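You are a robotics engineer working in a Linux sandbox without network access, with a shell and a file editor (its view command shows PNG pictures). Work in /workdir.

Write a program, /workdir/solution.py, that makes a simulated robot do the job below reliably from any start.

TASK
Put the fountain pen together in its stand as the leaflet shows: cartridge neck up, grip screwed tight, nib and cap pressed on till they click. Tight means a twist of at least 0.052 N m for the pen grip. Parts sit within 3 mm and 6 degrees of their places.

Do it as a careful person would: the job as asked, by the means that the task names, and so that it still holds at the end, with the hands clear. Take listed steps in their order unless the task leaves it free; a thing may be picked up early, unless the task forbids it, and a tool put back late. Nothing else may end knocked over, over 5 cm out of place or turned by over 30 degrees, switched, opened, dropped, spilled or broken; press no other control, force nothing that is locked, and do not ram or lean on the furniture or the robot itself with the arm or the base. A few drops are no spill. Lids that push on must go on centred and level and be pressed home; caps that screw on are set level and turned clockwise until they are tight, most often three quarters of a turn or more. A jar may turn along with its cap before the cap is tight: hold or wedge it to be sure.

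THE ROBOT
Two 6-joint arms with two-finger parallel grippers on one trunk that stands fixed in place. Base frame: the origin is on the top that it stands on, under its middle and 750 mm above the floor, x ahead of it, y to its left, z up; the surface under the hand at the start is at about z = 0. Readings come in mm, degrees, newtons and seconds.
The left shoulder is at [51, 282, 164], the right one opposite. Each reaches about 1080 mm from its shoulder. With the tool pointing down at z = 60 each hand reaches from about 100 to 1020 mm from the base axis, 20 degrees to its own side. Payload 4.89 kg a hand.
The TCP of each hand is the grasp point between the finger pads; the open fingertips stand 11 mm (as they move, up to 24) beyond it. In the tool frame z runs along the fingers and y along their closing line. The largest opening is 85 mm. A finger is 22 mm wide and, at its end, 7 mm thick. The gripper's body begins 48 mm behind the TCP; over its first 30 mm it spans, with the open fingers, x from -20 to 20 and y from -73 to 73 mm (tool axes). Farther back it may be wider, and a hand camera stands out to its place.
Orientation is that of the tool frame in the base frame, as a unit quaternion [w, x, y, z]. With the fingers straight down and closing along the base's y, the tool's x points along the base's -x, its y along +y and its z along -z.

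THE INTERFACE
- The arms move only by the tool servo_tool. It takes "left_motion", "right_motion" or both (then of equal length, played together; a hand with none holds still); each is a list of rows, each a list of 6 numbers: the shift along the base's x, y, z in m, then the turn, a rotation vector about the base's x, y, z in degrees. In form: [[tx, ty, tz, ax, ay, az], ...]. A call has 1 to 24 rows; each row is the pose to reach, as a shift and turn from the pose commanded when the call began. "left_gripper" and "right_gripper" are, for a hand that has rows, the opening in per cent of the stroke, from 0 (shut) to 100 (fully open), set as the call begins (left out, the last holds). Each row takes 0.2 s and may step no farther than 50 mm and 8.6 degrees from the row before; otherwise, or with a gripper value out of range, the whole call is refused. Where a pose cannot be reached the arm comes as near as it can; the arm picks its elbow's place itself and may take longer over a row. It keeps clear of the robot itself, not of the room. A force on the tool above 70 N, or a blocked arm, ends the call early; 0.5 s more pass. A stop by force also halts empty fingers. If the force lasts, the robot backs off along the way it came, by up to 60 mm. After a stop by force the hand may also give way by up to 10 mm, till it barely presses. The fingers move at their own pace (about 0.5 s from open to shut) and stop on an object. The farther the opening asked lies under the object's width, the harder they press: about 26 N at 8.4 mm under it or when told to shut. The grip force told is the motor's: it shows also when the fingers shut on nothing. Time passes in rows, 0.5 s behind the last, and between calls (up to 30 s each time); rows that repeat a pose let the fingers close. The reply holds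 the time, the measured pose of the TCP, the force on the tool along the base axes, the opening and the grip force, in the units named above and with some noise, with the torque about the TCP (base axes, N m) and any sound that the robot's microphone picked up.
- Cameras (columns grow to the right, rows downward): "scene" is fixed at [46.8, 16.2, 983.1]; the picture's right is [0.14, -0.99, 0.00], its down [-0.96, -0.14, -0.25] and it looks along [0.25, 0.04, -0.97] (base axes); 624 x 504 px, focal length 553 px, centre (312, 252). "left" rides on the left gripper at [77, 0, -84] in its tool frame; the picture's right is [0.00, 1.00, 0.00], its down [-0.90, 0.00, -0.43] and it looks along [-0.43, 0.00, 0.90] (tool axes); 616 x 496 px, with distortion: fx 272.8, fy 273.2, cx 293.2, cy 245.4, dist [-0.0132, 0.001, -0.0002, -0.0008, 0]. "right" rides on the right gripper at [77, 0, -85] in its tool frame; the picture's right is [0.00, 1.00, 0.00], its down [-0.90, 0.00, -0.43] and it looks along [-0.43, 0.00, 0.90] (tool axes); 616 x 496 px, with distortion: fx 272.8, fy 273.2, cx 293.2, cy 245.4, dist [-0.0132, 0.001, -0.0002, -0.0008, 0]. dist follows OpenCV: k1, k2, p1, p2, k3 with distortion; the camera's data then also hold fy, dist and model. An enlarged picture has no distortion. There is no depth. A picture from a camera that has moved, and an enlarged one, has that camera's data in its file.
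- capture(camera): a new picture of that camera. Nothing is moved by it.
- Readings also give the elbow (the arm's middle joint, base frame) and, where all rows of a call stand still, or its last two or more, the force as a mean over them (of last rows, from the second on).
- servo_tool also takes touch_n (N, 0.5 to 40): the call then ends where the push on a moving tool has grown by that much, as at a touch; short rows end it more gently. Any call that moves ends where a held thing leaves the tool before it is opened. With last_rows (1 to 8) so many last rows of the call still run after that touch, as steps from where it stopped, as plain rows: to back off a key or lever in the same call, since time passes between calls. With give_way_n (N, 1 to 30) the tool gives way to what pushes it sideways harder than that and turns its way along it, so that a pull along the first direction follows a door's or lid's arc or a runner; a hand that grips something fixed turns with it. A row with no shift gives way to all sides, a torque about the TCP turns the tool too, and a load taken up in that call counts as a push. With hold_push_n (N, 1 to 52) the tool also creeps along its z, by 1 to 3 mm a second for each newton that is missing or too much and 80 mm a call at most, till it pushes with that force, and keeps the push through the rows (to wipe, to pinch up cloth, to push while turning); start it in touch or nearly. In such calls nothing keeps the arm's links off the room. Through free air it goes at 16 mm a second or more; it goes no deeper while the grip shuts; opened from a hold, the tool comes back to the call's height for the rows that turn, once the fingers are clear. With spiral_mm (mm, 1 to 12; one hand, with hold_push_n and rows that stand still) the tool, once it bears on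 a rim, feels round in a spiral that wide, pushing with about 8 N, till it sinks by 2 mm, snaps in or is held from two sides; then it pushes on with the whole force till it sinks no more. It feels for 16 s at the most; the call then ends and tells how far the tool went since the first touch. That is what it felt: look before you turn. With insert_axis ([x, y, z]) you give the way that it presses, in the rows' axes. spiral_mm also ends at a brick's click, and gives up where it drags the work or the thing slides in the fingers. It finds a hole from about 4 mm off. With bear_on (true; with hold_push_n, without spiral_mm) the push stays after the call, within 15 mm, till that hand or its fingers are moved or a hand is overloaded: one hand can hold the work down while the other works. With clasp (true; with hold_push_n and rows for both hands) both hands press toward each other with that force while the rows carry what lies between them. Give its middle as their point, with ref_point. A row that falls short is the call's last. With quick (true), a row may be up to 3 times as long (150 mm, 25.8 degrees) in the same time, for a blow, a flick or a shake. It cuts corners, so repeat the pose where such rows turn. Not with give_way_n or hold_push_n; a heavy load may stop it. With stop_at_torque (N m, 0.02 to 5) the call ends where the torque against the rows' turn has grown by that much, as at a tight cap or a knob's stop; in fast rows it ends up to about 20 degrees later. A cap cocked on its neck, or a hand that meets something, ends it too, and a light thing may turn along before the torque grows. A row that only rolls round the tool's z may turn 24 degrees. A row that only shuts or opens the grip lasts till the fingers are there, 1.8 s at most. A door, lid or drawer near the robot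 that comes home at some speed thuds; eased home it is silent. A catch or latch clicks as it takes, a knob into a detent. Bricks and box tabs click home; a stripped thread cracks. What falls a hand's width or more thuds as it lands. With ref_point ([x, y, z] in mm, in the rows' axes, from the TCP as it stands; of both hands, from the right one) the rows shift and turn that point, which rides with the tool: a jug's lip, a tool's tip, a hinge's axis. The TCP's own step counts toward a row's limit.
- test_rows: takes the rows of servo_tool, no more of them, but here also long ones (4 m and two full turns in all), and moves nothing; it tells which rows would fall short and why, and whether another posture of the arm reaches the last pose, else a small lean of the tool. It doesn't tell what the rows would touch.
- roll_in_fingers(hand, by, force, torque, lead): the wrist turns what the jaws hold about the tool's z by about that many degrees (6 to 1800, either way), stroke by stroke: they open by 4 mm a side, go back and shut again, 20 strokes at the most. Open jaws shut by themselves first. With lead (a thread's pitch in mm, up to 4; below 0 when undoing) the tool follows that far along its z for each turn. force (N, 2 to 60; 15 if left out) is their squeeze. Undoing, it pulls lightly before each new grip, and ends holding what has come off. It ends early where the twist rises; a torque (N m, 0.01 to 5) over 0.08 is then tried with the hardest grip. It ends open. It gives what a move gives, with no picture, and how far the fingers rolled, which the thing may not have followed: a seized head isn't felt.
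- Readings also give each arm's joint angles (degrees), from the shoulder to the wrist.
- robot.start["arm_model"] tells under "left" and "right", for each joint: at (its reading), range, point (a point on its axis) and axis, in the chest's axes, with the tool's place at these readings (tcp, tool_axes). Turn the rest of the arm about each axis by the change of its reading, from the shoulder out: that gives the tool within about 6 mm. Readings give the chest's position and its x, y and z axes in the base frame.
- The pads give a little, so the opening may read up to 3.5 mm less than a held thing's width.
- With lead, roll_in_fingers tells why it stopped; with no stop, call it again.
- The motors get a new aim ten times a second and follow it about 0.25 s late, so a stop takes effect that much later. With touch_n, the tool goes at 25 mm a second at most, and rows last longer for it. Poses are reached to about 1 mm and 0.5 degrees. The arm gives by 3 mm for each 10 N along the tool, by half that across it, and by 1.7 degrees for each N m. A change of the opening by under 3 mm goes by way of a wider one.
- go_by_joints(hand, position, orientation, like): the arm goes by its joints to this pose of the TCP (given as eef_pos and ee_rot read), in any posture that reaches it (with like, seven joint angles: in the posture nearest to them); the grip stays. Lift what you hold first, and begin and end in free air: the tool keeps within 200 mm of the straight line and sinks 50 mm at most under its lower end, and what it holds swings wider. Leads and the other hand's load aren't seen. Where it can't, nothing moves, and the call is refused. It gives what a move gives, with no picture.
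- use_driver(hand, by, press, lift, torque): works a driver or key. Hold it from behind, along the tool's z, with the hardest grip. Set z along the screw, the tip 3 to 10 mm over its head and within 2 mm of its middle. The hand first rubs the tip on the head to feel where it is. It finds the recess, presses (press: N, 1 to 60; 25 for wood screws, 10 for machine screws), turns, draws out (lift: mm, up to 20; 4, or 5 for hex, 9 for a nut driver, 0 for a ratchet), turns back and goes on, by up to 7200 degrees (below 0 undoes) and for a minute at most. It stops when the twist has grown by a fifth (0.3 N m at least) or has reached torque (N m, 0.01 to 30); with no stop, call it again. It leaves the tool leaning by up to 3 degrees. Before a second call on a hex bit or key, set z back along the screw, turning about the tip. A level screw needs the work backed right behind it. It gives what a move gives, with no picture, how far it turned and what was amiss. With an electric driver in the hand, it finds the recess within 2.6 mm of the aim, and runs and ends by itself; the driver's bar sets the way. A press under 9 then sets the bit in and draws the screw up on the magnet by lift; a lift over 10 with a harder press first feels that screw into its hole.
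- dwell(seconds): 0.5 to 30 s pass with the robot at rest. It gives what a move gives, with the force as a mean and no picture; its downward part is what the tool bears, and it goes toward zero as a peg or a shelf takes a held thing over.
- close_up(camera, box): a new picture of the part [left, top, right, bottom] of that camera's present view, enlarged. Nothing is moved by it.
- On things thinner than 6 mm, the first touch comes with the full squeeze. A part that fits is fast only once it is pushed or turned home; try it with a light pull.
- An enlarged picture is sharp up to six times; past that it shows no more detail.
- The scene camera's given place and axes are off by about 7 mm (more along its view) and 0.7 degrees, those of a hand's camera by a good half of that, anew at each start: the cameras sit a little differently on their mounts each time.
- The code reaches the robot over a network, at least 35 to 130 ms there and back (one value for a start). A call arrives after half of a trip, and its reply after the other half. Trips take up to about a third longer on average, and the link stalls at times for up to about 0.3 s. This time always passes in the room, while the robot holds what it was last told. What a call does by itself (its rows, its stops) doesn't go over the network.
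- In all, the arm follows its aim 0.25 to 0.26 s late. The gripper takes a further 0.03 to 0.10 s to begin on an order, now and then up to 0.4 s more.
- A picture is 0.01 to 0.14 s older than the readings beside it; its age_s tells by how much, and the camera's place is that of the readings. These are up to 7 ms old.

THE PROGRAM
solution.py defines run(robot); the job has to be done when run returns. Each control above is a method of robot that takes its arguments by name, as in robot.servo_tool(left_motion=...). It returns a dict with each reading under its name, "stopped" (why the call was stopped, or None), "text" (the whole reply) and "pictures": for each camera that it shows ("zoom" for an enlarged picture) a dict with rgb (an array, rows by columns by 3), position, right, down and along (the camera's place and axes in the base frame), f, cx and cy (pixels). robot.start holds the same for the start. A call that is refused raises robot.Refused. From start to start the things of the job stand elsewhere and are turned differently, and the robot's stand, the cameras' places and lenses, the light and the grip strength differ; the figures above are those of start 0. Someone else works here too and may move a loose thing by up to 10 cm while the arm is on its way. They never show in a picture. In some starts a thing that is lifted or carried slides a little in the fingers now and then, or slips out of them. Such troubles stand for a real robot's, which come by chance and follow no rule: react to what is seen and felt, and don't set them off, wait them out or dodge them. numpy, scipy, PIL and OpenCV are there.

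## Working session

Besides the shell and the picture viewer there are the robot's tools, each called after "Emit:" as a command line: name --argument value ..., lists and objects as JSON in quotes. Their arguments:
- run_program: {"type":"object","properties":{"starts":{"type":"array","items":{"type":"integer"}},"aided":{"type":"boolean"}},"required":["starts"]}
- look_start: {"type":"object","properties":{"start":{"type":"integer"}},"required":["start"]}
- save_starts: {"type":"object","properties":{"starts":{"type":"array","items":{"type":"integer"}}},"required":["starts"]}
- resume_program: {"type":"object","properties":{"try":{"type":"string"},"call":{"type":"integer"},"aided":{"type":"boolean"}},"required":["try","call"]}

Start 0 reads:
time_s: 0.0
left_eef_pos: [499.4, 256.0, 275.6]
left_ee_rot: [0.0, 0.0, 1.0, 0.0]
left_contact_force: [-0.7, 0.2, 0.0]
left_wrist_torque: [-0.02, -0.03, 0.02]
left_gripper_width: 85.2
left_finger_force: 0.0
left_joint angles: [3.8, -4.9, 0.0, 105.2, 100.3, 90.0, 3.9]
left_elbow: [21.1, 415.5, 589.7]
right_eef_pos: [542.2, -143.9, 314.8]
right_ee_rot: [0.0, 0.0, 1.0, 0.0]
right_contact_force: [0.4, -0.1, -0.8]
right_wrist_torque: [0.03, 0.03, -0.02]
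right_gripper_width: 85.5
right_finger_force: 0.1
right_joint angles: [15.8, 6.5, 0.0, 87.7, 94.3, 90.0, 15.8]
right_elbow: [105.1, -400.9, 585.1]
chest position: [0.2, -0.1, 164.1]
chest axes: [[1.0, 0.0, 0.0], [0.0, 1.0, 0.0], [0.0, 0.0, 1.0]]
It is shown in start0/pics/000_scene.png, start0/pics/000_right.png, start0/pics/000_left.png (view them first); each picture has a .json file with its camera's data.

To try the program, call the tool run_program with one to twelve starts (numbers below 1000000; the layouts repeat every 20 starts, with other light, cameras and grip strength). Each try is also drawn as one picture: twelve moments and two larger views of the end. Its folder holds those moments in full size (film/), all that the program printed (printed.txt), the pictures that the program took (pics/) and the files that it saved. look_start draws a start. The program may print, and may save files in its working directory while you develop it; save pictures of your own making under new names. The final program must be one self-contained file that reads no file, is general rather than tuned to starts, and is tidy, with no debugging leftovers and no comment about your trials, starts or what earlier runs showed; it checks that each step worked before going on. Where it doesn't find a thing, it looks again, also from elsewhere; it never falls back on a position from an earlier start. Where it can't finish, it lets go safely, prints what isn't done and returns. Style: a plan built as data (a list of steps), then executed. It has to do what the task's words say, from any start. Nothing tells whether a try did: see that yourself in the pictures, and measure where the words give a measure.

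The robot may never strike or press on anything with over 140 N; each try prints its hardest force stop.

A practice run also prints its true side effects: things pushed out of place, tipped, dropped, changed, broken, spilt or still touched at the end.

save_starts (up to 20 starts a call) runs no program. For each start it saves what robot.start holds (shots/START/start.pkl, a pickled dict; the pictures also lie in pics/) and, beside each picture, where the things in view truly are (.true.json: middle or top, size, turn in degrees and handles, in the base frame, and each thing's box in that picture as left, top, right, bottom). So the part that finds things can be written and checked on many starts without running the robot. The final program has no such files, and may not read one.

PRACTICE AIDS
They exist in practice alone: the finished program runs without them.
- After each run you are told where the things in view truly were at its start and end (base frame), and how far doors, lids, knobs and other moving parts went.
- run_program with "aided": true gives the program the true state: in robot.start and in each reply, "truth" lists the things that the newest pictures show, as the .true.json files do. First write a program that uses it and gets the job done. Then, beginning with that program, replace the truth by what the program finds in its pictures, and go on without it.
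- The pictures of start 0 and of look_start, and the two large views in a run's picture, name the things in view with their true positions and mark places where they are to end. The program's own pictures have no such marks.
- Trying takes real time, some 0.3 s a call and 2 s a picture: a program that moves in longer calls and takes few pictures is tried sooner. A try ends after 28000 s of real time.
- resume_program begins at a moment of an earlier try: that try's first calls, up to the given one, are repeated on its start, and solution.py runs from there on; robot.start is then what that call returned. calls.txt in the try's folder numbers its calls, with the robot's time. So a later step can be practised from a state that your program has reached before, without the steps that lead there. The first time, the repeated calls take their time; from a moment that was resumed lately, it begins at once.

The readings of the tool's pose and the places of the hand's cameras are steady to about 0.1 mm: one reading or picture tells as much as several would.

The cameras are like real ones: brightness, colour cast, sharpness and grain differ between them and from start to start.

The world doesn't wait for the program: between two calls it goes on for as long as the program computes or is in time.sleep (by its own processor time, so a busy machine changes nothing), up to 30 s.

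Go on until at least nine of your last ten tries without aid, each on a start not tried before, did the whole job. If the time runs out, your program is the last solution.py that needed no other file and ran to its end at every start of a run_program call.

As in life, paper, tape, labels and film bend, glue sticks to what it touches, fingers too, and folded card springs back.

```bash
cd /workdir; ls -laR . | head -50; cat start0/pics/*.json; nproc; free -g; python3 -c "import sys; print(sys.version)"; pip list 2>/dev/null
```

```text
.:
total 16
drwxr-xr-x  4 agent agent 4096 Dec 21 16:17 .
drwxr-xr-x 22 root  root  4096 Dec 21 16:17 ..
drwxr-xr-x  2 agent agent 4096 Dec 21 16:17 pics
drwxr-xr-x  3 agent agent 4096 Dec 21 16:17 start0

./pics:
total 8
drwxr-xr-x 2 agent agent 4096 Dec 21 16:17 .
drwxr-xr-x 4 agent agent 4096 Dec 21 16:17 ..

./start0:
total 12
drwxr-xr-x 3 agent agent 4096 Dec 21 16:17 .
drwxr-xr-x 4 agent agent 4096 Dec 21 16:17 ..
drwxr-xr-x 2 agent agent 4096 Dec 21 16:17 pics

./start0/pics:
total 1044
drwxr-xr-x 2 agent agent   4096 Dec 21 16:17 .
drwxr-xr-x 3 agent agent   4096 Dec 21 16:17 ..
-rw-r--r-- 1 agent agent    269 Jan  1  1970 000_left.json
-rw-r--r-- 1 agent agent 344781 Jan  1  1970 000_left.png
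-rw-r--r-- 1 agent agent    272 Jan  1  1970 000_right.json
-rw-r--r-- 1 agent agent 312859 Jan  1  1970 000_right.png
-rw-r--r-- 1 agent agent    189 Jan  1  1970 000_scene.json
-rw-r--r-- 1 agent agent 381619 Jan  1  1970 000_scene.png
{"position": [421.6, 255.9, 360.0], "right": [-0.0006, 1.0, -0.0003], "down": [0.9023, 0.0007, 0.4309], "along": [0.4309, 0.0, -0.9023], "f": 272.8, "cx": 293.2, "cy": 245.4, "fy": 273.2, "dist": [-0.0132, 0.001, -0.0002, -0.0008, 0], "model": "radial", "age_s": 0.041}{"position": [465.6, -142.8, 398.9], "right": [-0.0004, 1.0, 0.0002], "down": [0.9025, 0.0003, 0.4307], "along": [0.4307, 0.0003, -0.9025], "f": 272.8, "cx": 293.2, "cy": 245.4, "fy": 273.2, "dist": [-0.0132, 0.001, -0.0002, -0.0008, 0], "model": "radial", "age_s": 0.041}{"position": [46.8, 16.2, 983.1], "right": [0.1414, -0.99, 0.0], "down": [-0.9573, -0.1367, -0.2548], "along": [0.2523, 0.036, -0.967], "f": 552.6, "cx": 312.0, "cy": 252.0, "age_s": 0.089}2
               total        used        free      shared  buff/cache   available
Mem:               3           0           3           0           0           3
Swap:              0           0           0
3.13.15 (main, Aug  5 2026, 12:25:43) [GCC 15.3.0]
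```

View /workdir/start0/pics/000_scene.png

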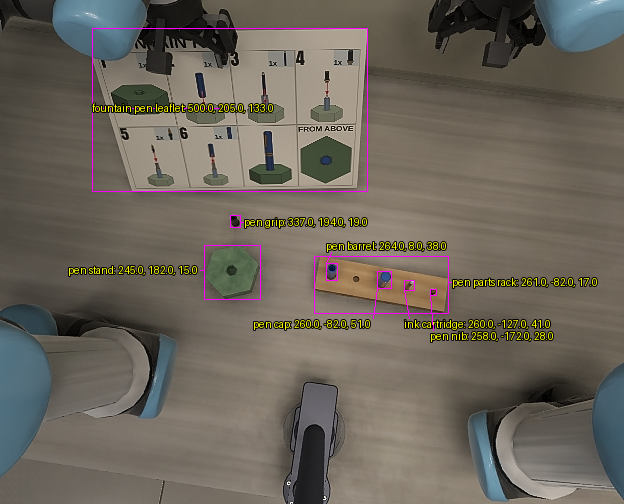

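View /workdir/start0/pics/000_right.png

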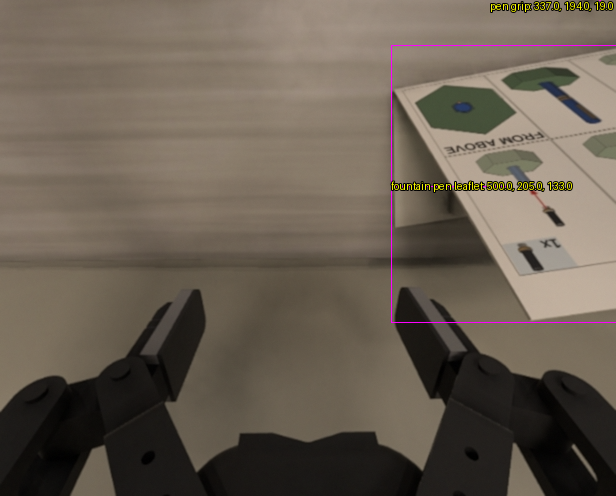

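View /workdir/start0/pics/000_left.png

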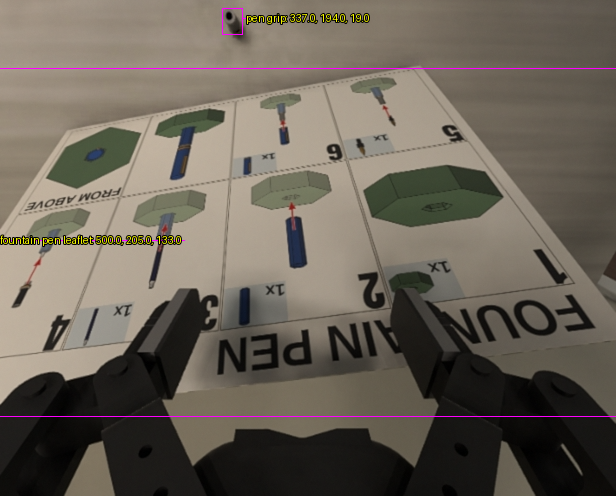

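Emit:
save_starts --starts '[0,1,2,3,4,5,6,7,8,9,10,11,12,13,14,15,16,17,18,19]'

```text
shots/0: start.pkl, pics/000_scene.true.json, pics/000_right.true.json, pics/000_left.true.json
shots/1: start.pkl, pics/000_scene.true.json, pics/000_right.true.json, pics/000_left.true.json
shots/2: start.pkl, pics/000_scene.true.json, pics/000_right.true.json, pics/000_left.true.json
shots/3: start.pkl, pics/000_scene.true.json, pics/000_right.true.json, pics/000_left.true.json
shots/4: start.pkl, pics/000_scene.true.json, pics/000_right.true.json, pics/000_left.true.json
shots/5: start.pkl, pics/000_scene.true.json, pics/000_right.true.json, pics/000_left.true.json
shots/6: start.pkl, pics/000_scene.true.json, pics/000_right.true.json, pics/000_left.true.json
shots/7: start.pkl, pics/000_scene.true.json, pics/000_right.true.json, pics/000_left.true.json
shots/8: start.pkl, pics/000_scene.true.json, pics/000_right.true.json, pics/000_left.true.json
shots/9: start.pkl, pics/000_scene.true.json, pics/000_right.true.json, pics/000_left.true.json
shots/10: start.pkl, pics/000_scene.true.json, pics/000_right.true.json, pics/000_left.true.json
shots/11: start.pkl, pics/000_scene.true.json, pics/000_right.true.json, pics/000_left.true.json
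shots/12: start.pkl, pics/000_scene.true.json, pics/000_right.true.json, pics/000_left.true.json
shots/13: start.pkl, pics/000_scene.true.json, pics/000_right.true.json, pics/000_left.true.json
shots/14: start.pkl, pics/000_scene.true.json, pics/000_right.true.json, pics/000_left.true.json
shots/15: start.pkl, pics/000_scene.true.json, pics/000_right.true.json, pics/000_left.true.json
shots/16: start.pkl, pics/000_scene.true.json, pics/000_right.true.json, pics/000_left.true.json
shots/17: start.pkl, pics/000_scene.true.json, pics/000_right.true.json, pics/000_left.true.json
shots/18: start.pkl, pics/000_scene.true.json, pics/000_right.true.json, pics/000_left.true.json
shots/19: start.pkl, pics/000_scene.true.json, pics/000_right.true.json, pics/000_left.true.json
```

```bash
cd /workdir; ls -R shots/0; cat shots/0/pics/000_scene.true.json; echo; python3 -c "
import pickle
s=pickle.load(open('shots/0/start.pkl','rb'))
for k,v in s.items():
    if k=='pictures':
        for c,p in v.items(): print(c,{a:(b if a!='rgb' else b.shape) for a,b in p.items()})
    else: print(k,repr(v))
"
python3 -c "
from PIL import Image
for k in range(2):
  W=Image.new('RGB',(624*3,504*3))
  for i in range(9):
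    W.paste(Image.open(f'shots/{k*9+i}/pics/000_scene.png'),((i%3)*624,(i//3)*504))
  W.save(f'pics/m{k}.png')
"
```

```text
shots/0:
pics
start.pkl

shots/0/pics:
000_left.json
000_left.png
000_left.true.json
000_right.json
000_right.png
000_right.true.json
000_scene.json
000_scene.png
000_scene.true.json
{"time_s": 0.0, "things": [{"name": "pen stand", "centre": [245.0, 182.0, 15.0], "size": [84.0, 97.0, 30.0], "yaw": -38.0, "tilt": 0, "foot_top_z": [0.0, 30.0], "box": [204, 245, 260, 299]}, {"name": "pen barrel", "centre": [264.0, 8.0, 38.0], "size": [15.0, 17.0, 66.0], "yaw": -92.0, "tilt": 0, "foot_top_z": [5.0, 71.0], "box": [326, 263, 337, 280]}, {"name": "ink cartridge", "centre": [260.0, -127.0, 41.0], "size": [7.0, 7.0, 72.0], "yaw": -92.0, "tilt": 0, "foot_top_z": [5.0, 77.0], "box": [404, 280, 414, 290]}, {"name": "pen grip", "centre": [337.0, 194.0, 19.0], "size": [15.0, 15.0, 37.0], "yaw": -5.0, "tilt": 0, "foot_top_z": [0.0, 37.0], "box": [230, 215, 240, 227]}, {"name": "pen nib", "centre": [258.0, -172.0, 28.0], "size": [9.0, 9.0, 40.0], "yaw": -92.0, "tilt": 0, "foot_top_z": [8.0, 48.0], "box": [430, 289, 436, 295]}, {"name": "pen cap", "centre": [260.0, -82.0, 51.0], "size": [17.0, 19.0, 61.0], "yaw": -92.0, "tilt": 0, "foot_top_z": [20.0, 81.0], "box": [377, 271, 391, 288]}, {"name": "fountain pen leaflet", "centre": [500.0, 205.0, 133.0], "size": [420.0, 193.0, 265.0], "yaw": -81.0, "tilt": 0, "foot_top_z": [0.0, 265.0], "box": [92, 28, 367, 191]}, {"name": "pen parts rack", "centre": [261.0, -82.0, 17.0], "size": [230.0, 60.0, 34.0], "yaw": -92.0, "tilt": 0, "foot_top_z": [0.0, 34.0], "box": [314, 256, 448, 313]}]}
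stopped None
text 'time_s: 0.0\nleft_eef_pos: [499.4, 256.0, 275.6]\nleft_ee_rot: [0.0, 0.0, 1.0, 0.0]\nleft_contact_force: [-0.7, 0.2, 0.0]\nleft_wrist_torque: [-0.02, -0.03, 0.02]\nleft_gripper_width: 85.2\nleft_finger_force: 0.0\nleft_joint angles: [3.8, -4.9, 0.0, 105.2, 100.3, 90.0, 3.9]\nleft_elbow: [21.1, 415.5, 589.7]\nright_eef_pos: [542.2, -143.9, 314.8]\nright_ee_rot: [0.0, 0.0, 1.0, 0.0]\nright_contact_force: [0.4, -0.1, -0.8]\nright_wrist_torque: [0.03, 0.03, -0.02]\nright_gripper_width: 85.5\nright_finger_force: 0.1\nright_joint angles: [15.8, 6.5, 0.0, 87.7, 94.3, 90.0, 15.8]\nright_elbow: [105.1, -400.9, 585.1]\nchest position: [0.2, -0.1, 164.1]\nchest axes: [[1.0, 0.0, 0.0], [0.0, 1.0, 0.0], [0.0, 0.0, 1.0]]'
time_s 0.0
left_eef_pos [499.4, 256.0, 275.6]
left_ee_rot [0.0, 0.0, 1.0, 0.0]
left_contact_force [-0.7, 0.2, 0.0]
left_wrist_torque [-0.02, -0.03, 0.02]
left_gripper_width 85.2
left_finger_force 0.0
left_joint angles [3.8, -4.9, 0.0, 105.2, 100.3, 90.0, 3.9]
left_elbow [21.1, 415.5, 589.7]
right_eef_pos [542.2, -143.9, 314.8]
right_ee_rot [0.0, 0.0, 1.0, 0.0]
right_contact_force [0.4, -0.1, -0.8]
right_wrist_torque [0.03, 0.03, -0.02]
right_gripper_width 85.5
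right_finger_force 0.1
right_joint angles [15.8, 6.5, 0.0, 87.7, 94.3, 90.0, 15.8]
right_elbow [105.1, -400.9, 585.1]
chest position [0.2, -0.1, 164.1]
chest axes [[1.0, 0.0, 0.0], [0.0, 1.0, 0.0], [0.0, 0.0, 1.0]]
scene {'position': array([ 46.8,  16.2, 983.1]), 'right': array([ 0.1414, -0.99  ,  0.    ]), 'down': array([-0.9573, -0.1367, -0.2548]), 'along': array([ 0.2523,  0.036 , -0.967 ]), 'f': 552.6, 'cx': 312.0, 'cy': 252.0, 'age_s': 0.089, 'rgb': (504, 624, 3)}
right {'position': array([ 465.6, -142.8,  398.9]), 'right': array([-4.e-04,  1.e+00,  2.e-04]), 'down': array([9.025e-01, 3.000e-04, 4.307e-01]), 'along': array([ 4.307e-01,  3.000e-04, -9.025e-01]), 'f': 272.8, 'cx': 293.2, 'cy': 245.4, 'fy': 273.2, 'dist': array([-0.0132,  0.001 , -0.0002, -0.0008,  0.    ]), 'model': 'radial', 'age_s': 0.041, 'rgb': (496, 616, 3)}
left {'position': array([421.6, 255.9, 360. ]), 'right': array([-6.e-04,  1.e+00, -3.e-04]), 'down': array([9.023e-01, 7.000e-04, 4.309e-01]), 'along': array([ 0.4309,  0.    , -0.9023]), 'f': 272.8, 'cx': 293.2, 'cy': 245.4, 'fy': 273.2, 'dist': array([-0.0132,  0.001 , -0.0002, -0.0008,  0.    ]), 'model': 'radial', 'age_s': 0.041, 'rgb': (496, 616, 3)}
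arm_model {'left': {'at': [3.84, -4.94, 0.0, 105.22, 100.29, 89.97, 3.86], 'range': [[-170.0, 170.0], [-95.0, 112.0], [0.0, 0.0], [2.0, 164.0], [-66.0, 273.0], [-170.0, 170.0], [-175.0, 175.0]], 'point': [[60.0, 420.0, 0.0], [50.8, 282.3, 0.0], [50.8, 282.3, 0.0], [23.0, 415.5, 423.5], [407.8, 389.6, 353.5], [399.3, 262.9, 353.5], [499.1, 256.2, 253.6]], 'axis': [[0.0, 0.0, -1.0], [0.067, 0.9978, 0.0], [0.0, 0.0, 0.0], [0.067, 0.9978, 0.0], [-0.067, -0.9978, 0.0], [0.9978, -0.067, 0.0002], [-0.0002, 0.0005, 1.0]], 'slides': [False, False, False, False, False, False, False], 'tcp': [499.1, 256.1, 111.5], 'tool_axes': [[-1.0, -0.0003, -0.0002], [-0.0003, 1.0, -0.0005], [0.0002, -0.0005, -1.0]]}, 'right': {'at': [15.82, 6.53, 0.0, 87.74, 94.27, 90.0, 15.82], 'range': [[-170.0, 170.0], [-95.0, 112.0], [0.0, 0.0], [2.0, 164.0], [-66.0, 273.0], [-170.0, 170.0], [-175.0, 175.0]], 'point': [[60.0, -420.0, 0.0], [22.4, -287.2, 0.0], [22.4, -287.2, 0.0], [104.6, -400.1, 422.3], [480.7, -293.5, 393.1], [446.1, -171.3, 393.1], [542.3, -144.0, 293.1]], 'axis': [[0.0, 0.0, 1.0], [-0.2727, 0.9621, 0.0], [0.0, 0.0, 0.0], [-0.2727, 0.9621, 0.0], [0.2727, -0.9621, 0.0], [-0.9621, -0.2727, -0.0001], [0.0, 0.0001, -1.0]], 'slides': [False, False, False, False, False, False, False], 'tcp': [542.3, -144.0, 151.1], 'tool_axes': [[-1.0, 0.0, 0.0], [0.0, 1.0, 0.0001], [0.0, 0.0001, -1.0]]}}
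```

View /workdir/pics/m0.png

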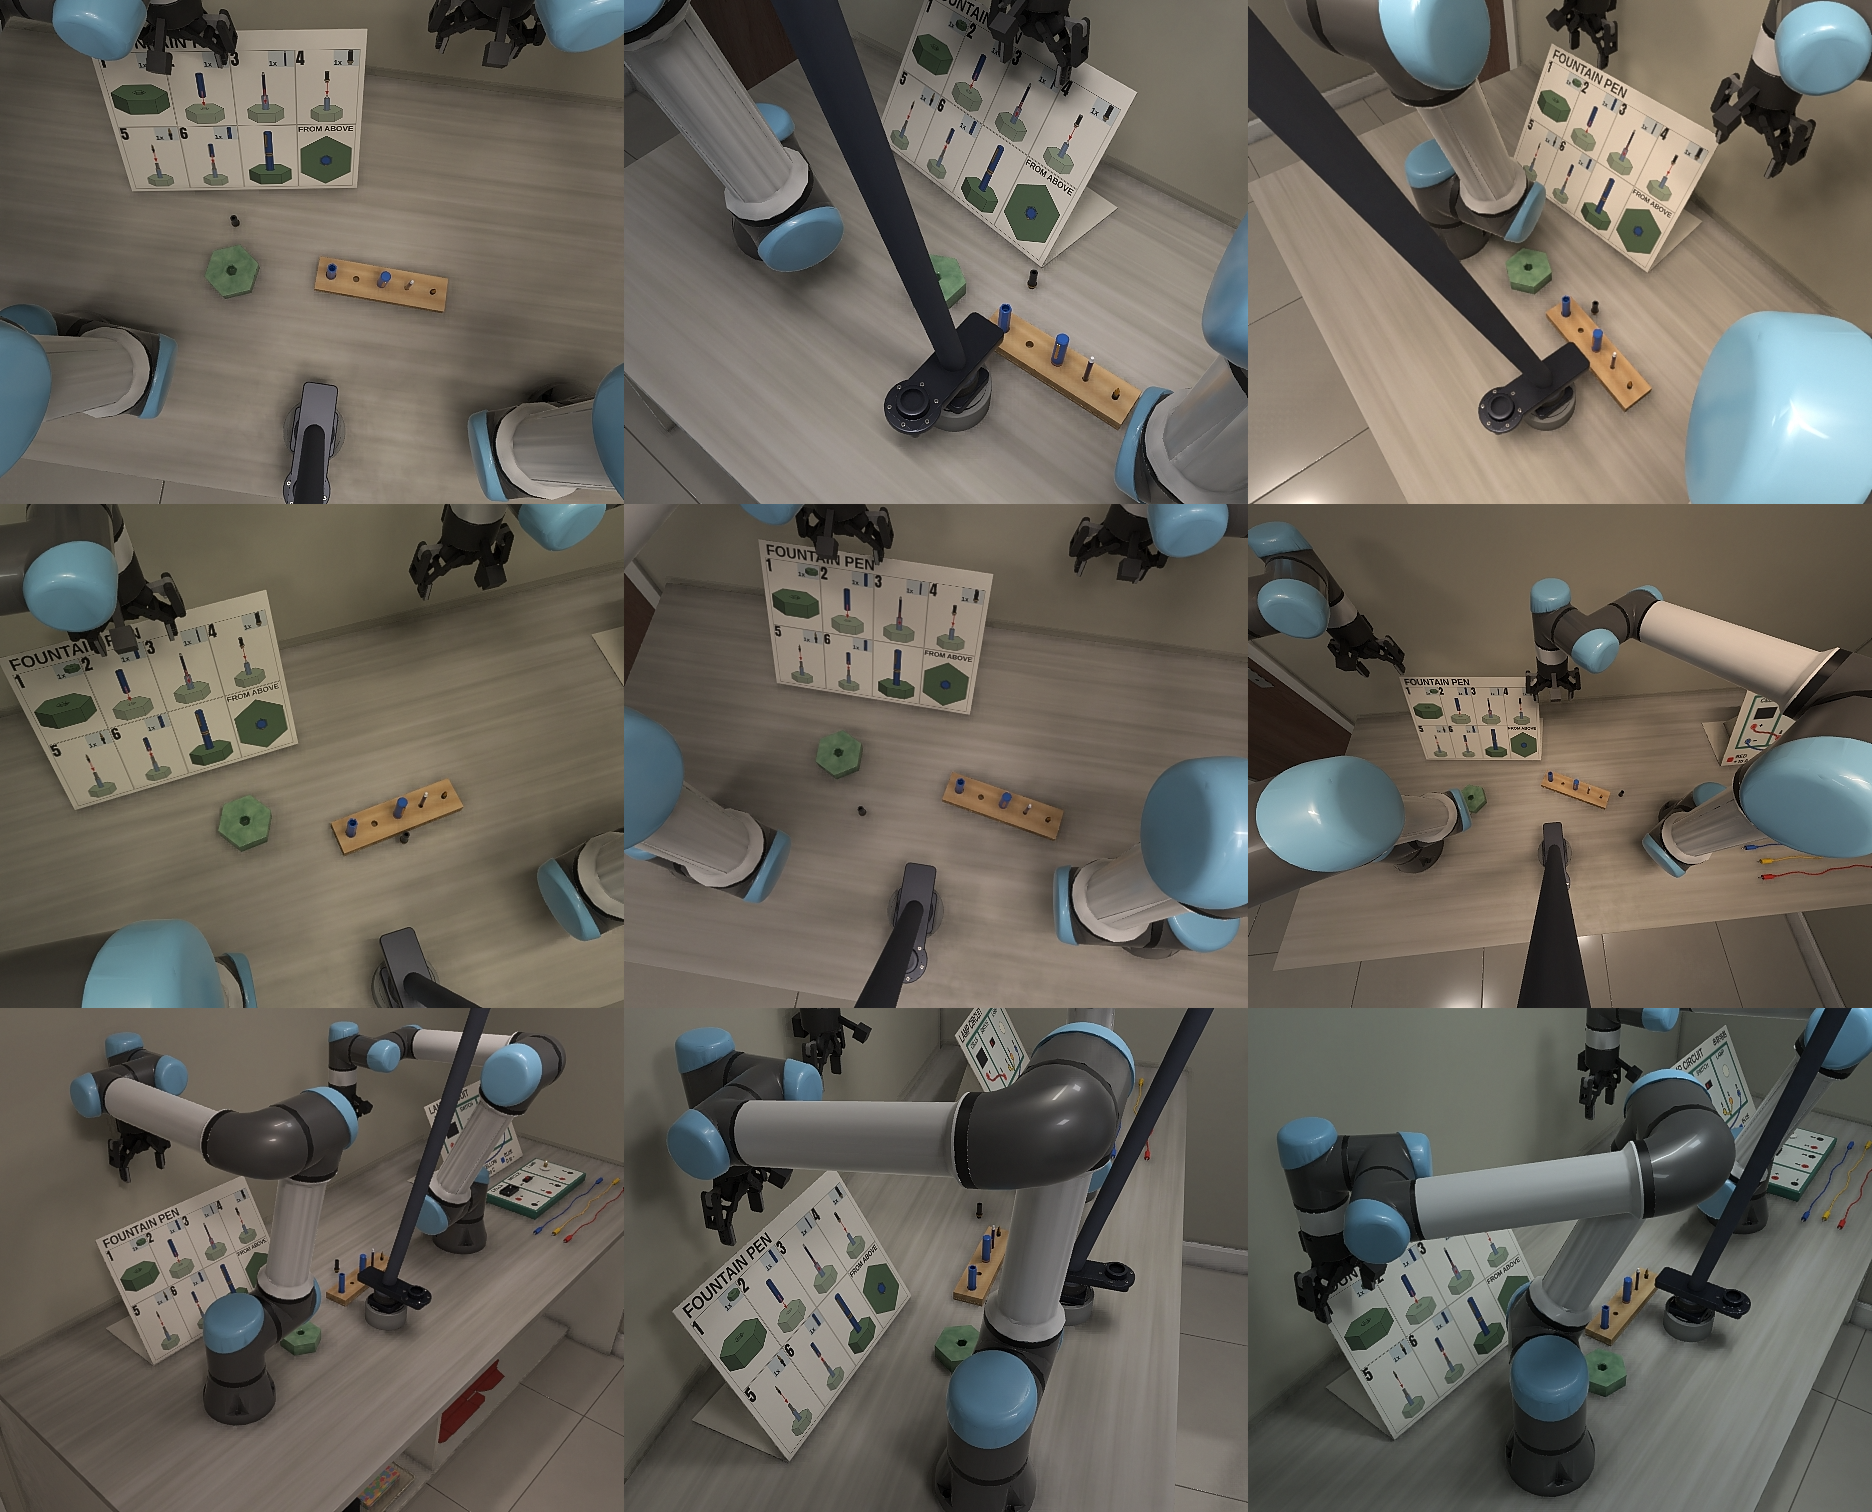

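View /workdir/pics/m1.png

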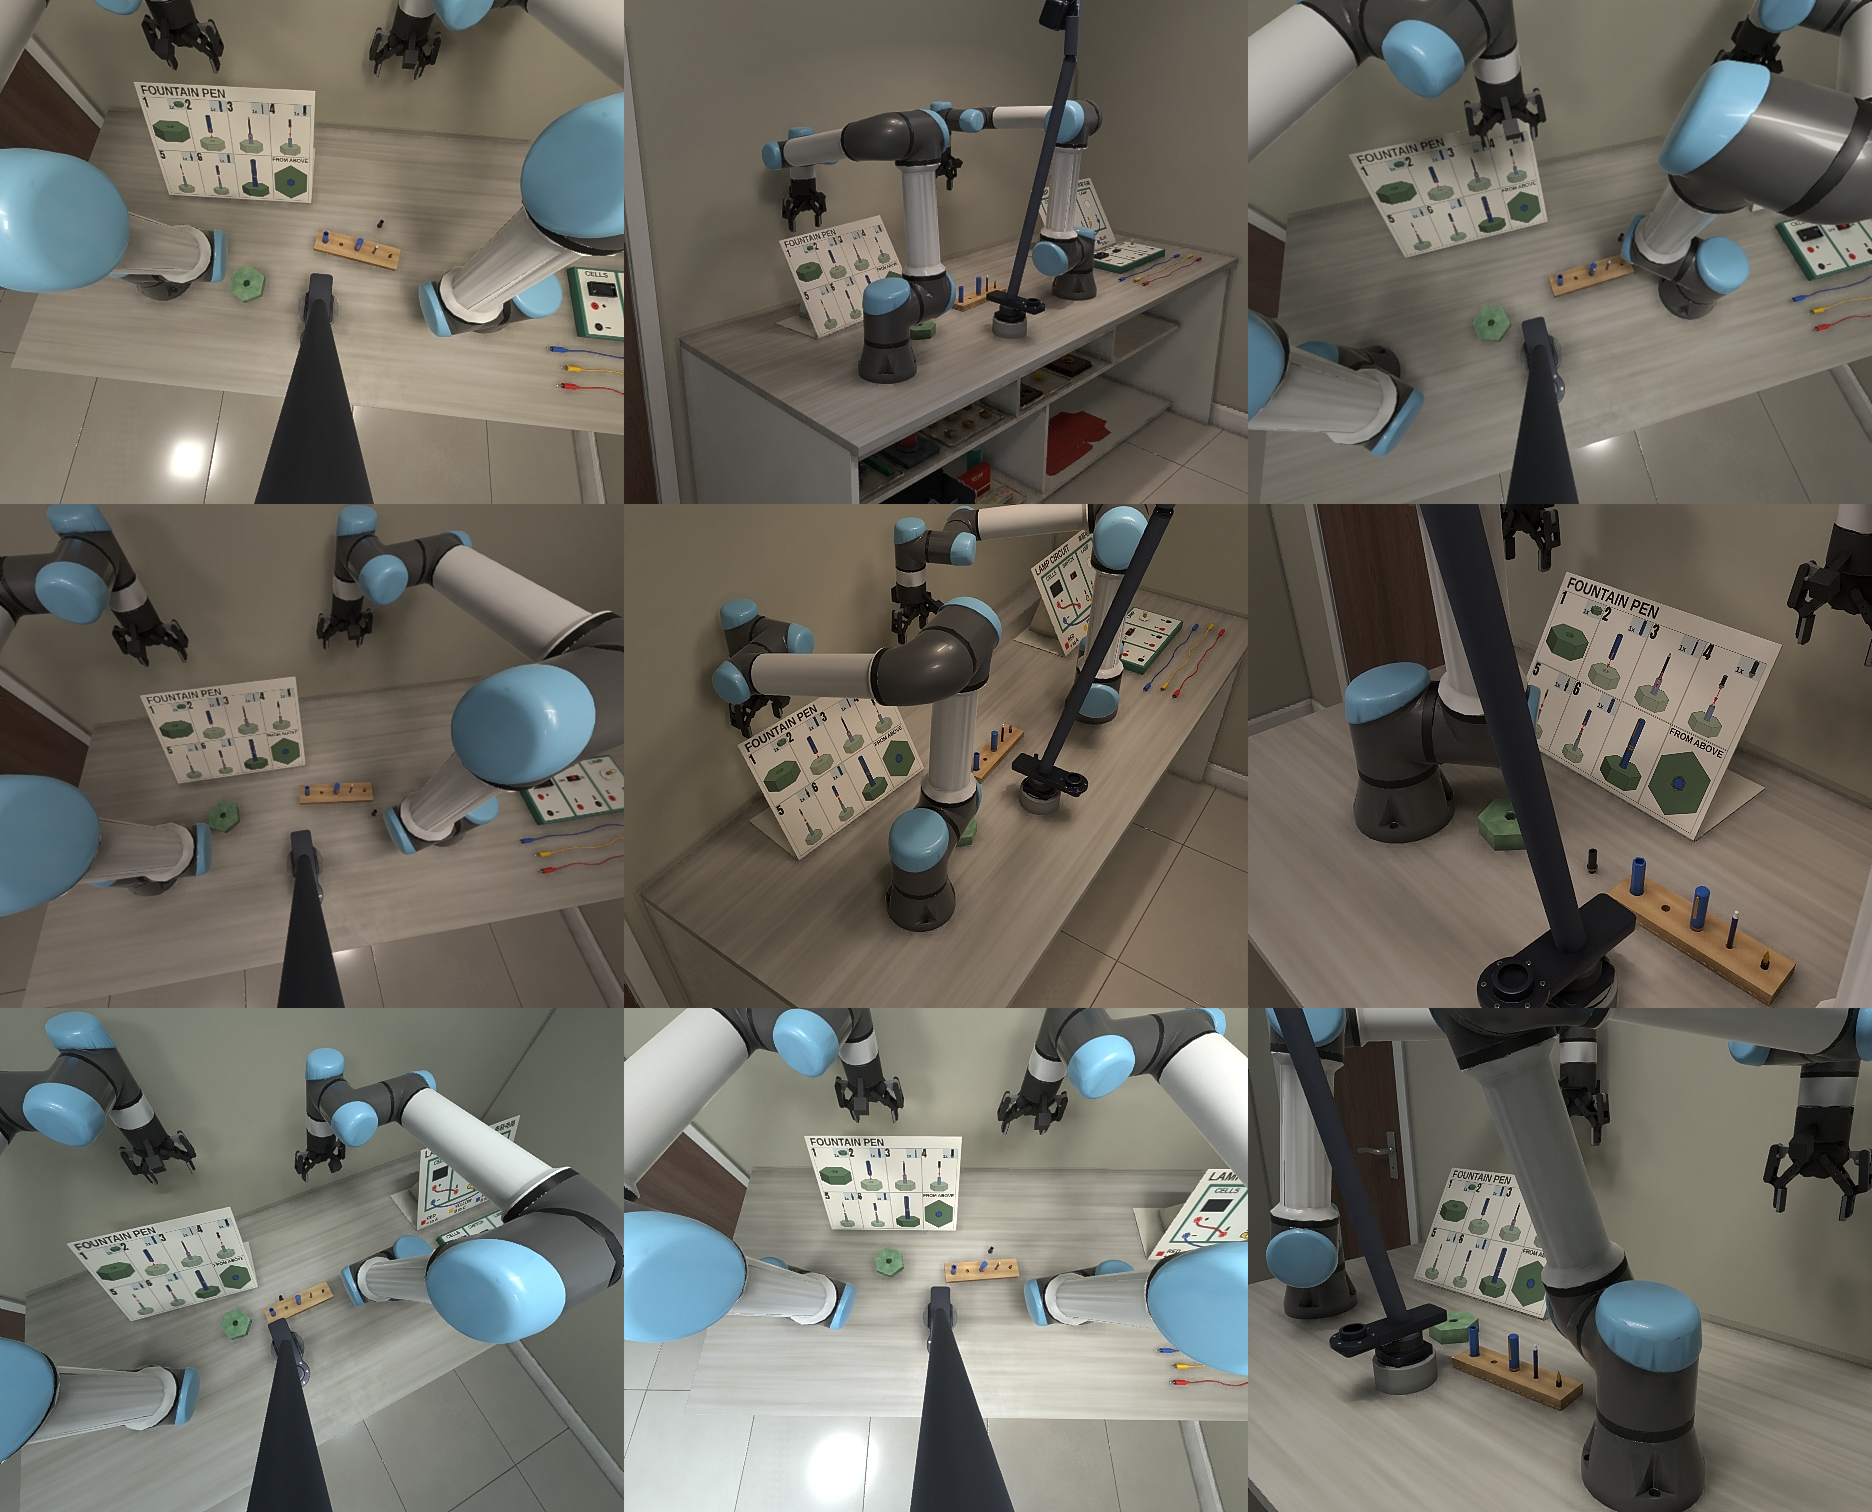

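```bash
cd /workdir; python3 -c "
import json,pickle,numpy as np
names=set()
for i in range(20):
    T={}
    for c in ['scene','left','right']:
        for t in json.load(open(f'shots/{i}/pics/000_{c}.true.json'))['things']: T[t['name']]=t
    s=pickle.load(open(f'shots/{i}/start.pkl','rb'))
    print('==',i,'L',s['left_eef_pos'],s['left_ee_rot'],'R',s['right_eef_pos'],s['right_ee_rot'],'chest',s['chest position'])
    print('   ', '; '.join(f\"{n.replace('pen ','')} {[int(x) for x in t['centre']]} y{int(t['yaw'])}\"+(f' TILT{t[\"tilt\"]}' if t['tilt'] else '') for n,t in T.items() if 'pen' in n or 'cartr' in n))
    names|={(n,tuple(t['size'])) for n,t in T.items()}
    for c in ['left','right']:
        p=s['pictures'][c]; print('   ',c,p['rgb'].shape,p['f'],p['cx'],p['cy'],p.get('dist'),np.round(p['position']-np.array(s[c+'_eef_pos']),1),p['along'],end='')
    print()
for n in sorted(names): print(n)
"
```

```text
== 0 L [499.4, 256.0, 275.6] [0.0, 0.0, 1.0, 0.0] R [542.2, -143.9, 314.8] [0.0, 0.0, 1.0, 0.0] chest [0.2, -0.1, 164.1]
    stand [245, 182, 15] y-38; barrel [264, 8, 38] y-92; ink cartridge [260, -127, 41] y-92; grip [337, 194, 19] y-5; nib [258, -172, 28] y-92; cap [260, -82, 51] y-92; fountain leaflet [500, 205, 133] y-81; parts rack [261, -82, 17] y-92
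    left (496, 616, 3) 272.8 293.2 245.4 [-0.0132  0.001  -0.0002 -0.0008  0.    ] [-77.8  -0.1  84.4] [ 0.4309  0.     -0.9023]    right (496, 616, 3) 272.8 293.2 245.4 [-0.0132  0.001  -0.0002 -0.0008  0.    ] [-76.6   1.1  84.1] [ 4.307e-01  3.000e-04 -9.025e-01]
== 1 L [359.1, 148.0, 274.6] [0.0, 0.0, 1.0, 0.0] R [425.2, -210.9, 292.0] [0.0, -0.001, 1.0, 0.001] chest [0.1, -0.1, 164.3]
    stand [126, 138, 15] y87; barrel [123, 8, 38] y-88; ink cartridge [128, -127, 41] y-88; grip [223, 24, 19] y-51; nib [130, -172, 28] y-88; cap [126, -82, 51] y-88; fountain leaflet [387, 226, 133] y-99; parts rack [127, -82, 17] y-88
    left (496, 616, 3) 272.8 293.2 245.4 [-0.0132  0.001  -0.0002 -0.0008  0.    ] [-75.2   0.   80.2] [ 0.4303 -0.0012 -0.9027]    right (496, 616, 3) 272.8 293.2 245.4 [-0.0132  0.001  -0.0002 -0.0008  0.    ] [-76.3   0.2  84. ] [ 0.4299  0.0016 -0.9029]
== 2 L [450.5, 465.0, 256.7] [0.001, 0.0, 1.0, 0.0] R [387.9, 19.7, 343.9] [0.0, 0.0, 1.0, 0.0] chest [0.1, -0.0, 164.0]
    stand [125, 234, 15] y98; barrel [125, 110, 38] y-90; ink cartridge [125, -25, 41] y-90; grip [176, 86, 19] y36; nib [125, -70, 28] y-90; cap [124, 20, 51] y-90; fountain leaflet [382, 314, 133] y-82; parts rack [125, 20, 17] y-90
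    left (496, 616, 3) 272.8 293.2 245.4 [-0.0132  0.001  -0.0002 -0.0008  0.    ] [-76.2   0.3  84.5] [ 4.311e-01  3.000e-04 -9.023e-01]    right (496, 616, 3) 272.8 293.2 245.4 [-0.0132  0.001  -0.0002 -0.0008  0.    ] [-77.3  -0.7  83.5] [ 4.302e-01  4.000e-04 -9.027e-01]
== 3 L [503.7, 247.2, 350.5] [0.0, 0.0, 1.0, 0.0] R [512.3, -228.7, 296.5] [0.0, 0.0, 1.0, 0.0] chest [0.1, 0.0, 164.0]
    stand [333, 172, 15] y126; barrel [262, 1, 38] y-85; ink cartridge [274, -133, 41] y-85; grip [226, -85, 19] y126; nib [278, -178, 28] y-85; cap [269, -89, 51] y-85; fountain leaflet [550, 252, 133] y-88; parts rack [270, -88, 17] y-85
    left (496, 616, 3) 272.8 293.2 245.4 [-0.0132  0.001  -0.0002 -0.0008  0.    ] [-76.4   0.4  84.6] [ 4.298e-01  4.000e-04 -9.030e-01]    right (496, 616, 3) 272.8 293.2 245.4 [-0.0132  0.001  -0.0002 -0.0008  0.    ] [-76.8  -0.8  84. ] [ 4.297e-01  7.000e-04 -9.030e-01]
== 4 L [527.6, 190.9, 308.9] [0.0, 0.0, 1.0, 0.0] R [563.6, -233.0, 302.9] [0.0, 0.0, 1.0, 0.0] chest [0.1, 0.1, 163.8]
    stand [275, 204, 15] y-28; barrel [240, -45, 38] y-101; ink cartridge [214, -178, 41] y-101; grip [167, 135, 19] y16; cap [221, -134, 51] y-101; fountain leaflet [509, 163, 133] y-91
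    left (496, 616, 3) 272.8 293.2 245.4 [-0.0132  0.001  -0.0002 -0.0008  0.    ] [-77.1   0.6  84.4] [ 0.43   -0.0015 -0.9028]    right (496, 616, 3) 272.8 293.2 245.4 [-0.0132  0.001  -0.0002 -0.0008  0.    ] [-76.1  -0.6  84. ] [ 0.4305 -0.0011 -0.9025]
== 5 L [452.1, 409.4, 347.8] [0.0, 0.0, 1.0, 0.0] R [387.0, -32.8, 274.3] [0.0, 0.0, 1.0, 0.0] chest [0.1, -0.0, 164.0]
    stand [197, 262, 15] y165; barrel [241, -6, 38] y-116; cap [201, -86, 51] y-116; fountain leaflet [441, 223, 133] y-96; parts rack [202, -86, 17] y-116
    left (496, 616, 3) 272.8 293.2 245.4 [-0.0132  0.001  -0.0002 -0.0008  0.    ] [-76.8  -0.5  84.6] [ 4.319e-01  5.000e-04 -9.019e-01]    right (496, 616, 3) 272.8 293.2 245.4 [-0.0132  0.001  -0.0002 -0.0008  0.    ] [-77.    0.7  84.1] [ 4.315e-01  2.000e-04 -9.021e-01]
== 6 L [471.9, 303.8, 349.9] [0.0, 0.0, 1.0, 0.0] R [383.6, -282.1, 272.0] [0.0, 0.0, 1.0, 0.0] chest [0.0, 0.0, 164.0]
    stand [89, 203, 15] y26; barrel [131, 10, 38] y-86; ink cartridge [140, -125, 41] y-86; grip [214, -69, 19] y67; cap [136, -80, 51] y-86; fountain leaflet [366, 268, 133] y-91; parts rack [137, -80, 17] y-86
    left (496, 616, 3) 272.8 293.2 245.4 [-0.0132  0.001  -0.0002 -0.0008  0.    ] [-76.8  -0.8  84.5] [ 0.4308 -0.     -0.9025]    right (496, 616, 3) 272.8 293.2 245.4 [-0.0132  0.001  -0.0002 -0.0008  0.    ] [-77.6   0.6  83.8] [ 4.313e-01 -1.000e-04 -9.022e-01]
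== 7 L [501.2, 252.1, 283.7] [0.0, 0.0, 1.0, 0.0] R [534.2, -171.2, 333.5] [0.0, 0.0, 1.0, 0.0] chest [0.1, -0.1, 164.1]
    stand [163, 172, 15] y-6; barrel [183, 13, 38] y-94; ink cartridge [173, -121, 41] y-94; grip [231, -246, 19] y-58; nib [169, -166, 28] y-94; cap [176, -76, 51] y-94; fountain leaflet [422, 247, 133] y-99
    left (496, 616, 3) 272.8 293.2 245.4 [-0.0132  0.001  -0.0002 -0.0008  0.    ] [-76.3  -0.1  84.3] [ 0.4306 -0.001  -0.9026]    right (496, 616, 3) 272.8 293.2 245.4 [-0.0132  0.001  -0.0002 -0.0008  0.    ] [-77.1  -0.5  84.2] [ 4.303e-01 -6.000e-04 -9.027e-01]
== 8 L [381.8, 506.1, 266.5] [0.0, 0.0, 1.0, 0.0] R [383.8, -282.1, 266.7] [0.0, 0.0, 1.0, 0.0] chest [0.0, -0.0, 164.0]
    stand [76, 219, 15] y-81; barrel [131, 114, 38] y-90; ink cartridge [131, -21, 41] y-90; nib [130, -66, 28] y-90; cap [130, 24, 51] y-90; fountain leaflet [377, 320, 133] y-96
    left (496, 616, 3) 272.8 293.2 245.4 [-0.0132  0.001  -0.0002 -0.0008  0.    ] [-76.3  -0.2  84.5] [ 4.313e-01 -1.000e-04 -9.022e-01]    right (496, 616, 3) 272.8 293.2 245.4 [-0.0132  0.001  -0.0002 -0.0008  0.    ] [-77.6   0.2  84.2] [ 4.312e-01  1.000e-04 -9.022e-01]
== 9 L [461.1, 319.5, 307.8] [0.0, 0.0, 1.0, 0.0] R [545.1, -133.2, 254.8] [0.0, 0.0, 1.0, 0.0] chest [-0.3, 0.1, 163.9]
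    stand [49, 192, 15] y87; barrel [191, -1, 38] y-99; grip [255, -151, 19] y-27; cap [175, -90, 51] y-99; fountain leaflet [397, 263, 133] y-88; parts rack [176, -90, 17] y-99
    left (496, 616, 3) 272.8 293.2 245.4 [-0.0132  0.001  -0.0002 -0.0008  0.    ] [-76.2  -0.3  84.4] [ 0.4306  0.0012 -0.9026]    right (496, 616, 3) 272.8 293.2 245.4 [-0.0132  0.001  -0.0002 -0.0008  0.    ] [-77.9  -0.2  84. ] [ 0.4305  0.0012 -0.9026]
== 10 L [577.4, 293.0, 269.2] [0.0, 0.0, 1.0, 0.0] R [510.6, -233.0, 323.0] [0.0, 0.0, 1.0, 0.0] chest [0.1, 0.2, 164.0]
    stand [176, 194, 15] y-153; barrel [237, -49, 38] y-87; ink cartridge [245, -184, 41] y-87; grip [315, -95, 19] y41; cap [241, -139, 51] y-87; fountain leaflet [464, 227, 133] y-84; parts rack [242, -139, 17] y-87
    left (496, 616, 3) 272.8 293.2 245.4 [-0.0132  0.001  -0.0002 -0.0008  0.    ] [-77.2   0.   84.6] [ 0.429  -0.     -0.9033]    right (496, 616, 3) 272.8 293.2 245.4 [-0.0132  0.001  -0.0002 -0.0008  0.    ] [-76.4   0.3  84.1] [ 4.292e-01  4.000e-04 -9.032e-01]
== 11 L [385.8, -44.6, 344.1] [0.0, 0.0, 1.0, 0.0] R [456.8, -594.2, 298.9] [0.0, -0.001, 1.0, -0.001] chest [0.0, -0.2, 164.0]
    stand [108, 105, 15] y102; barrel [168, -92, 38] y-87; ink cartridge [174, -227, 41] y-87; grip [256, -298, 19] y-48; nib [177, -272, 28] y-87; cap [171, -182, 51] y-87; fountain leaflet [459, 105, 133] y-88; parts rack [172, -182, 17] y-87
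    left (496, 616, 3) 272.8 293.2 245.4 [-0.0132  0.001  -0.0002 -0.0008  0.    ] [-76.5  -0.5  84.2] [ 0.4303  0.0012 -0.9027]    right (496, 616, 3) 272.8 293.2 245.4 [-0.0132  0.001  -0.0002 -0.0008  0.    ] [-77.5   0.2  83.9] [ 4.311e-01 -1.000e-04 -9.023e-01]
== 12 L [489.3, 274.7, 347.8] [0.0, 0.0, 1.0, 0.0] R [527.6, -190.1, 299.6] [0.0, 0.0, 1.0, 0.0] chest [-0.0, -0.1, 163.8]
    stand [172, 223, 15] y154; barrel [204, -37, 38] y-96; grip [111, -229, 19] y43; cap [193, -126, 51] y-96; fountain leaflet [405, 164, 133] y-90; parts rack [194, -126, 17] y-96
    left (496, 616, 3) 272.8 293.2 245.4 [-0.0132  0.001  -0.0002 -0.0008  0.    ] [-77.3  -0.4  84.3] [ 0.4312 -0.001  -0.9023]    right (496, 616, 3) 272.8 293.2 245.4 [-0.0132  0.001  -0.0002 -0.0008  0.    ] [-76.5   0.5  83.9] [ 4.303e-01 -8.000e-04 -9.027e-01]
== 13 L [532.3, 368.7, 249.8] [0.0, 0.0, 1.0, 0.0] R [461.7, -110.4, 271.5] [0.0, 0.0, 1.0, 0.0] chest [0.1, -0.1, 164.1]
    stand [107, 207, 15] y-163; barrel [183, 7, 38] y-89; ink cartridge [186, -128, 41] y-89; cap [184, -83, 51] y-89; fountain leaflet [426, 265, 133] y-97; parts rack [185, -83, 17] y-89
    left (496, 616, 3) 272.8 293.2 245.4 [-0.0132  0.001  -0.0002 -0.0008  0.    ] [-76.8   0.2  84.5] [ 4.295e-01 -2.000e-04 -9.030e-01]    right (496, 616, 3) 272.8 293.2 245.4 [-0.0132  0.001  -0.0002 -0.0008  0.    ] [-76.8  -0.6  84.1] [ 0.4295  0.     -0.9031]
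== 14 L [443.3, 563.8, 276.6] [0.0, 0.0, 1.0, 0.0] R [474.9, -1.8, 286.4] [0.0, 0.0, 1.0, 0.0] chest [-0.1, -0.1, 163.9]
    stand [147, 272, 15] y170; barrel [171, 53, 38] y-86; ink cartridge [181, -82, 41] y-86; grip [171, 131, 19] y17; nib [185, -127, 28] y-86; cap [177, -37, 51] y-86; fountain leaflet [416, 280, 133] y-90; parts rack [178, -37, 17] y-86
    left (496, 616, 3) 272.8 293.2 245.4 [-0.0132  0.001  -0.0002 -0.0008  0.    ] [-76.1  -0.1  84.6] [ 4.301e-01  3.000e-04 -9.027e-01]    right (496, 616, 3) 272.8 293.2 245.4 [-0.0132  0.001  -0.0002 -0.0008  0.    ] [-77.4  -0.9  83.9] [ 4.297e-01  4.000e-04 -9.030e-01]
== 15 L [465.5, 93.8, 352.1] [0.0, 0.0, 1.0, 0.0] R [383.6, -281.9, 272.0] [0.0, 0.0, 1.0, 0.0] chest [-0.1, -0.1, 164.0]
    stand [138, 122, 15] y-68; barrel [118, 2, 38] y-90; cap [118, -88, 51] y-90; fountain leaflet [357, 211, 133] y-98; parts rack [119, -88, 17] y-90
    left (496, 616, 3) 272.8 293.2 245.4 [-0.0132  0.001  -0.0002 -0.0008  0.    ] [-77.5  -0.4  84.5] [ 4.305e-01 -5.000e-04 -9.026e-01]    right (496, 616, 3) 272.8 293.2 245.4 [-0.0132  0.001  -0.0002 -0.0008  0.    ] [-76.3   0.8  83.6] [ 4.304e-01  2.000e-04 -9.027e-01]
== 16 L [445.7, 163.3, 323.7] [0.0, 0.0, 1.0, 0.0] R [428.8, -203.9, 304.6] [0.0, 0.0, 1.0, 0.0] chest [-0.2, 0.1, 164.1]
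    stand [174, 163, 15] y-21; barrel [141, -40, 38] y-85; grip [216, -163, 19] y-170; cap [148, -130, 51] y-85; fountain leaflet [388, 157, 133] y-90; parts rack [149, -130, 17] y-85
    left (496, 616, 3) 272.8 293.2 245.4 [-0.0132  0.001  -0.0002 -0.0008  0.    ] [-76.9   1.   84.4] [ 4.286e-01  4.000e-04 -9.034e-01]    right (496, 616, 3) 272.8 293.2 245.4 [-0.0132  0.001  -0.0002 -0.0008  0.    ] [-76.3  -0.8  83.9] [ 4.288e-01  5.000e-04 -9.034e-01]
== 17 L [474.0, 27.7, 354.7] [0.0, -0.001, 1.0, 0.0] R [431.6, -468.1, 279.6] [0.0, 0.0, 1.0, 0.0] chest [-0.2, -0.1, 164.1]
    stand [160, 80, 15] y113; barrel [106, -48, 38] y-85; ink cartridge [119, -182, 41] y-85; nib [123, -227, 28] y-85; cap [113, -137, 51] y-85; fountain leaflet [400, 207, 133] y-86
    left (496, 616, 3) 272.8 293.2 245.4 [-0.0132  0.001  -0.0002 -0.0008  0.    ] [-77.5  -0.1  84.5] [ 4.308e-01  8.000e-04 -9.025e-01]    right (496, 616, 3) 272.8 293.2 245.4 [-0.0132  0.001  -0.0002 -0.0008  0.    ] [-76.3   0.3  83.8] [ 0.4307  0.0011 -0.9025]
== 18 L [470.1, 490.1, 352.2] [0.0, 0.0, 1.0, 0.0] R [386.3, 40.5, 308.0] [0.0, 0.0, 1.0, 0.0] chest [-0.0, 0.1, 164.0]
    stand [131, 249, 15] y10; barrel [176, 63, 38] y-90; grip [236, -31, 19] y-15; cap [175, -27, 51] y-90; fountain leaflet [421, 267, 133] y-79; parts rack [176, -27, 17] y-90
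    left (496, 616, 3) 272.8 293.2 245.4 [-0.0132  0.001  -0.0002 -0.0008  0.    ] [-76.5  -0.4  84.9] [ 4.301e-01 -4.000e-04 -9.028e-01]    right (496, 616, 3) 272.8 293.2 245.4 [-0.0132  0.001  -0.0002 -0.0008  0.    ] [-77.7   0.5  83.8] [ 4.301e-01 -1.000e-04 -9.028e-01]
== 19 L [384.3, -55.9, 357.3] [0.0, 0.0, 1.0, 0.0] R [384.0, -409.0, 299.1] [0.0, 0.0, 1.0, 0.0] chest [0.1, -0.0, 164.0]
    stand [143, 46, 15] y13; barrel [137, -98, 38] y-87; ink cartridge [144, -232, 41] y-87; grip [135, -42, 19] y-76; nib [146, -277, 28] y-87; cap [141, -188, 51] y-87; fountain leaflet [376, 149, 133] y-100; parts rack [142, -188, 17] y-87
    left (496, 616, 3) 272.8 293.2 245.4 [-0.0132  0.001  -0.0002 -0.0008  0.    ] [-76.2  -0.6  84.3] [ 4.287e-01 -5.000e-04 -9.034e-01]    right (496, 616, 3) 272.8 293.2 245.4 [-0.0132  0.001  -0.0002 -0.0008  0.    ] [-78.    0.1  83.8] [ 4.290e-01 -1.000e-04 -9.033e-01]
('fountain pen leaflet', (420.0, 193.0, 265.0))
('ink cartridge', (7.0, 7.0, 72.0))
('pen barrel', (15.0, 17.0, 66.0))
('pen cap', (17.0, 19.0, 61.0))
('pen grip', (15.0, 15.0, 37.0))
('pen nib', (9.0, 9.0, 40.0))
('pen parts rack', (230.0, 60.0, 34.0))
('pen stand', (84.0, 97.0, 30.0))
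```

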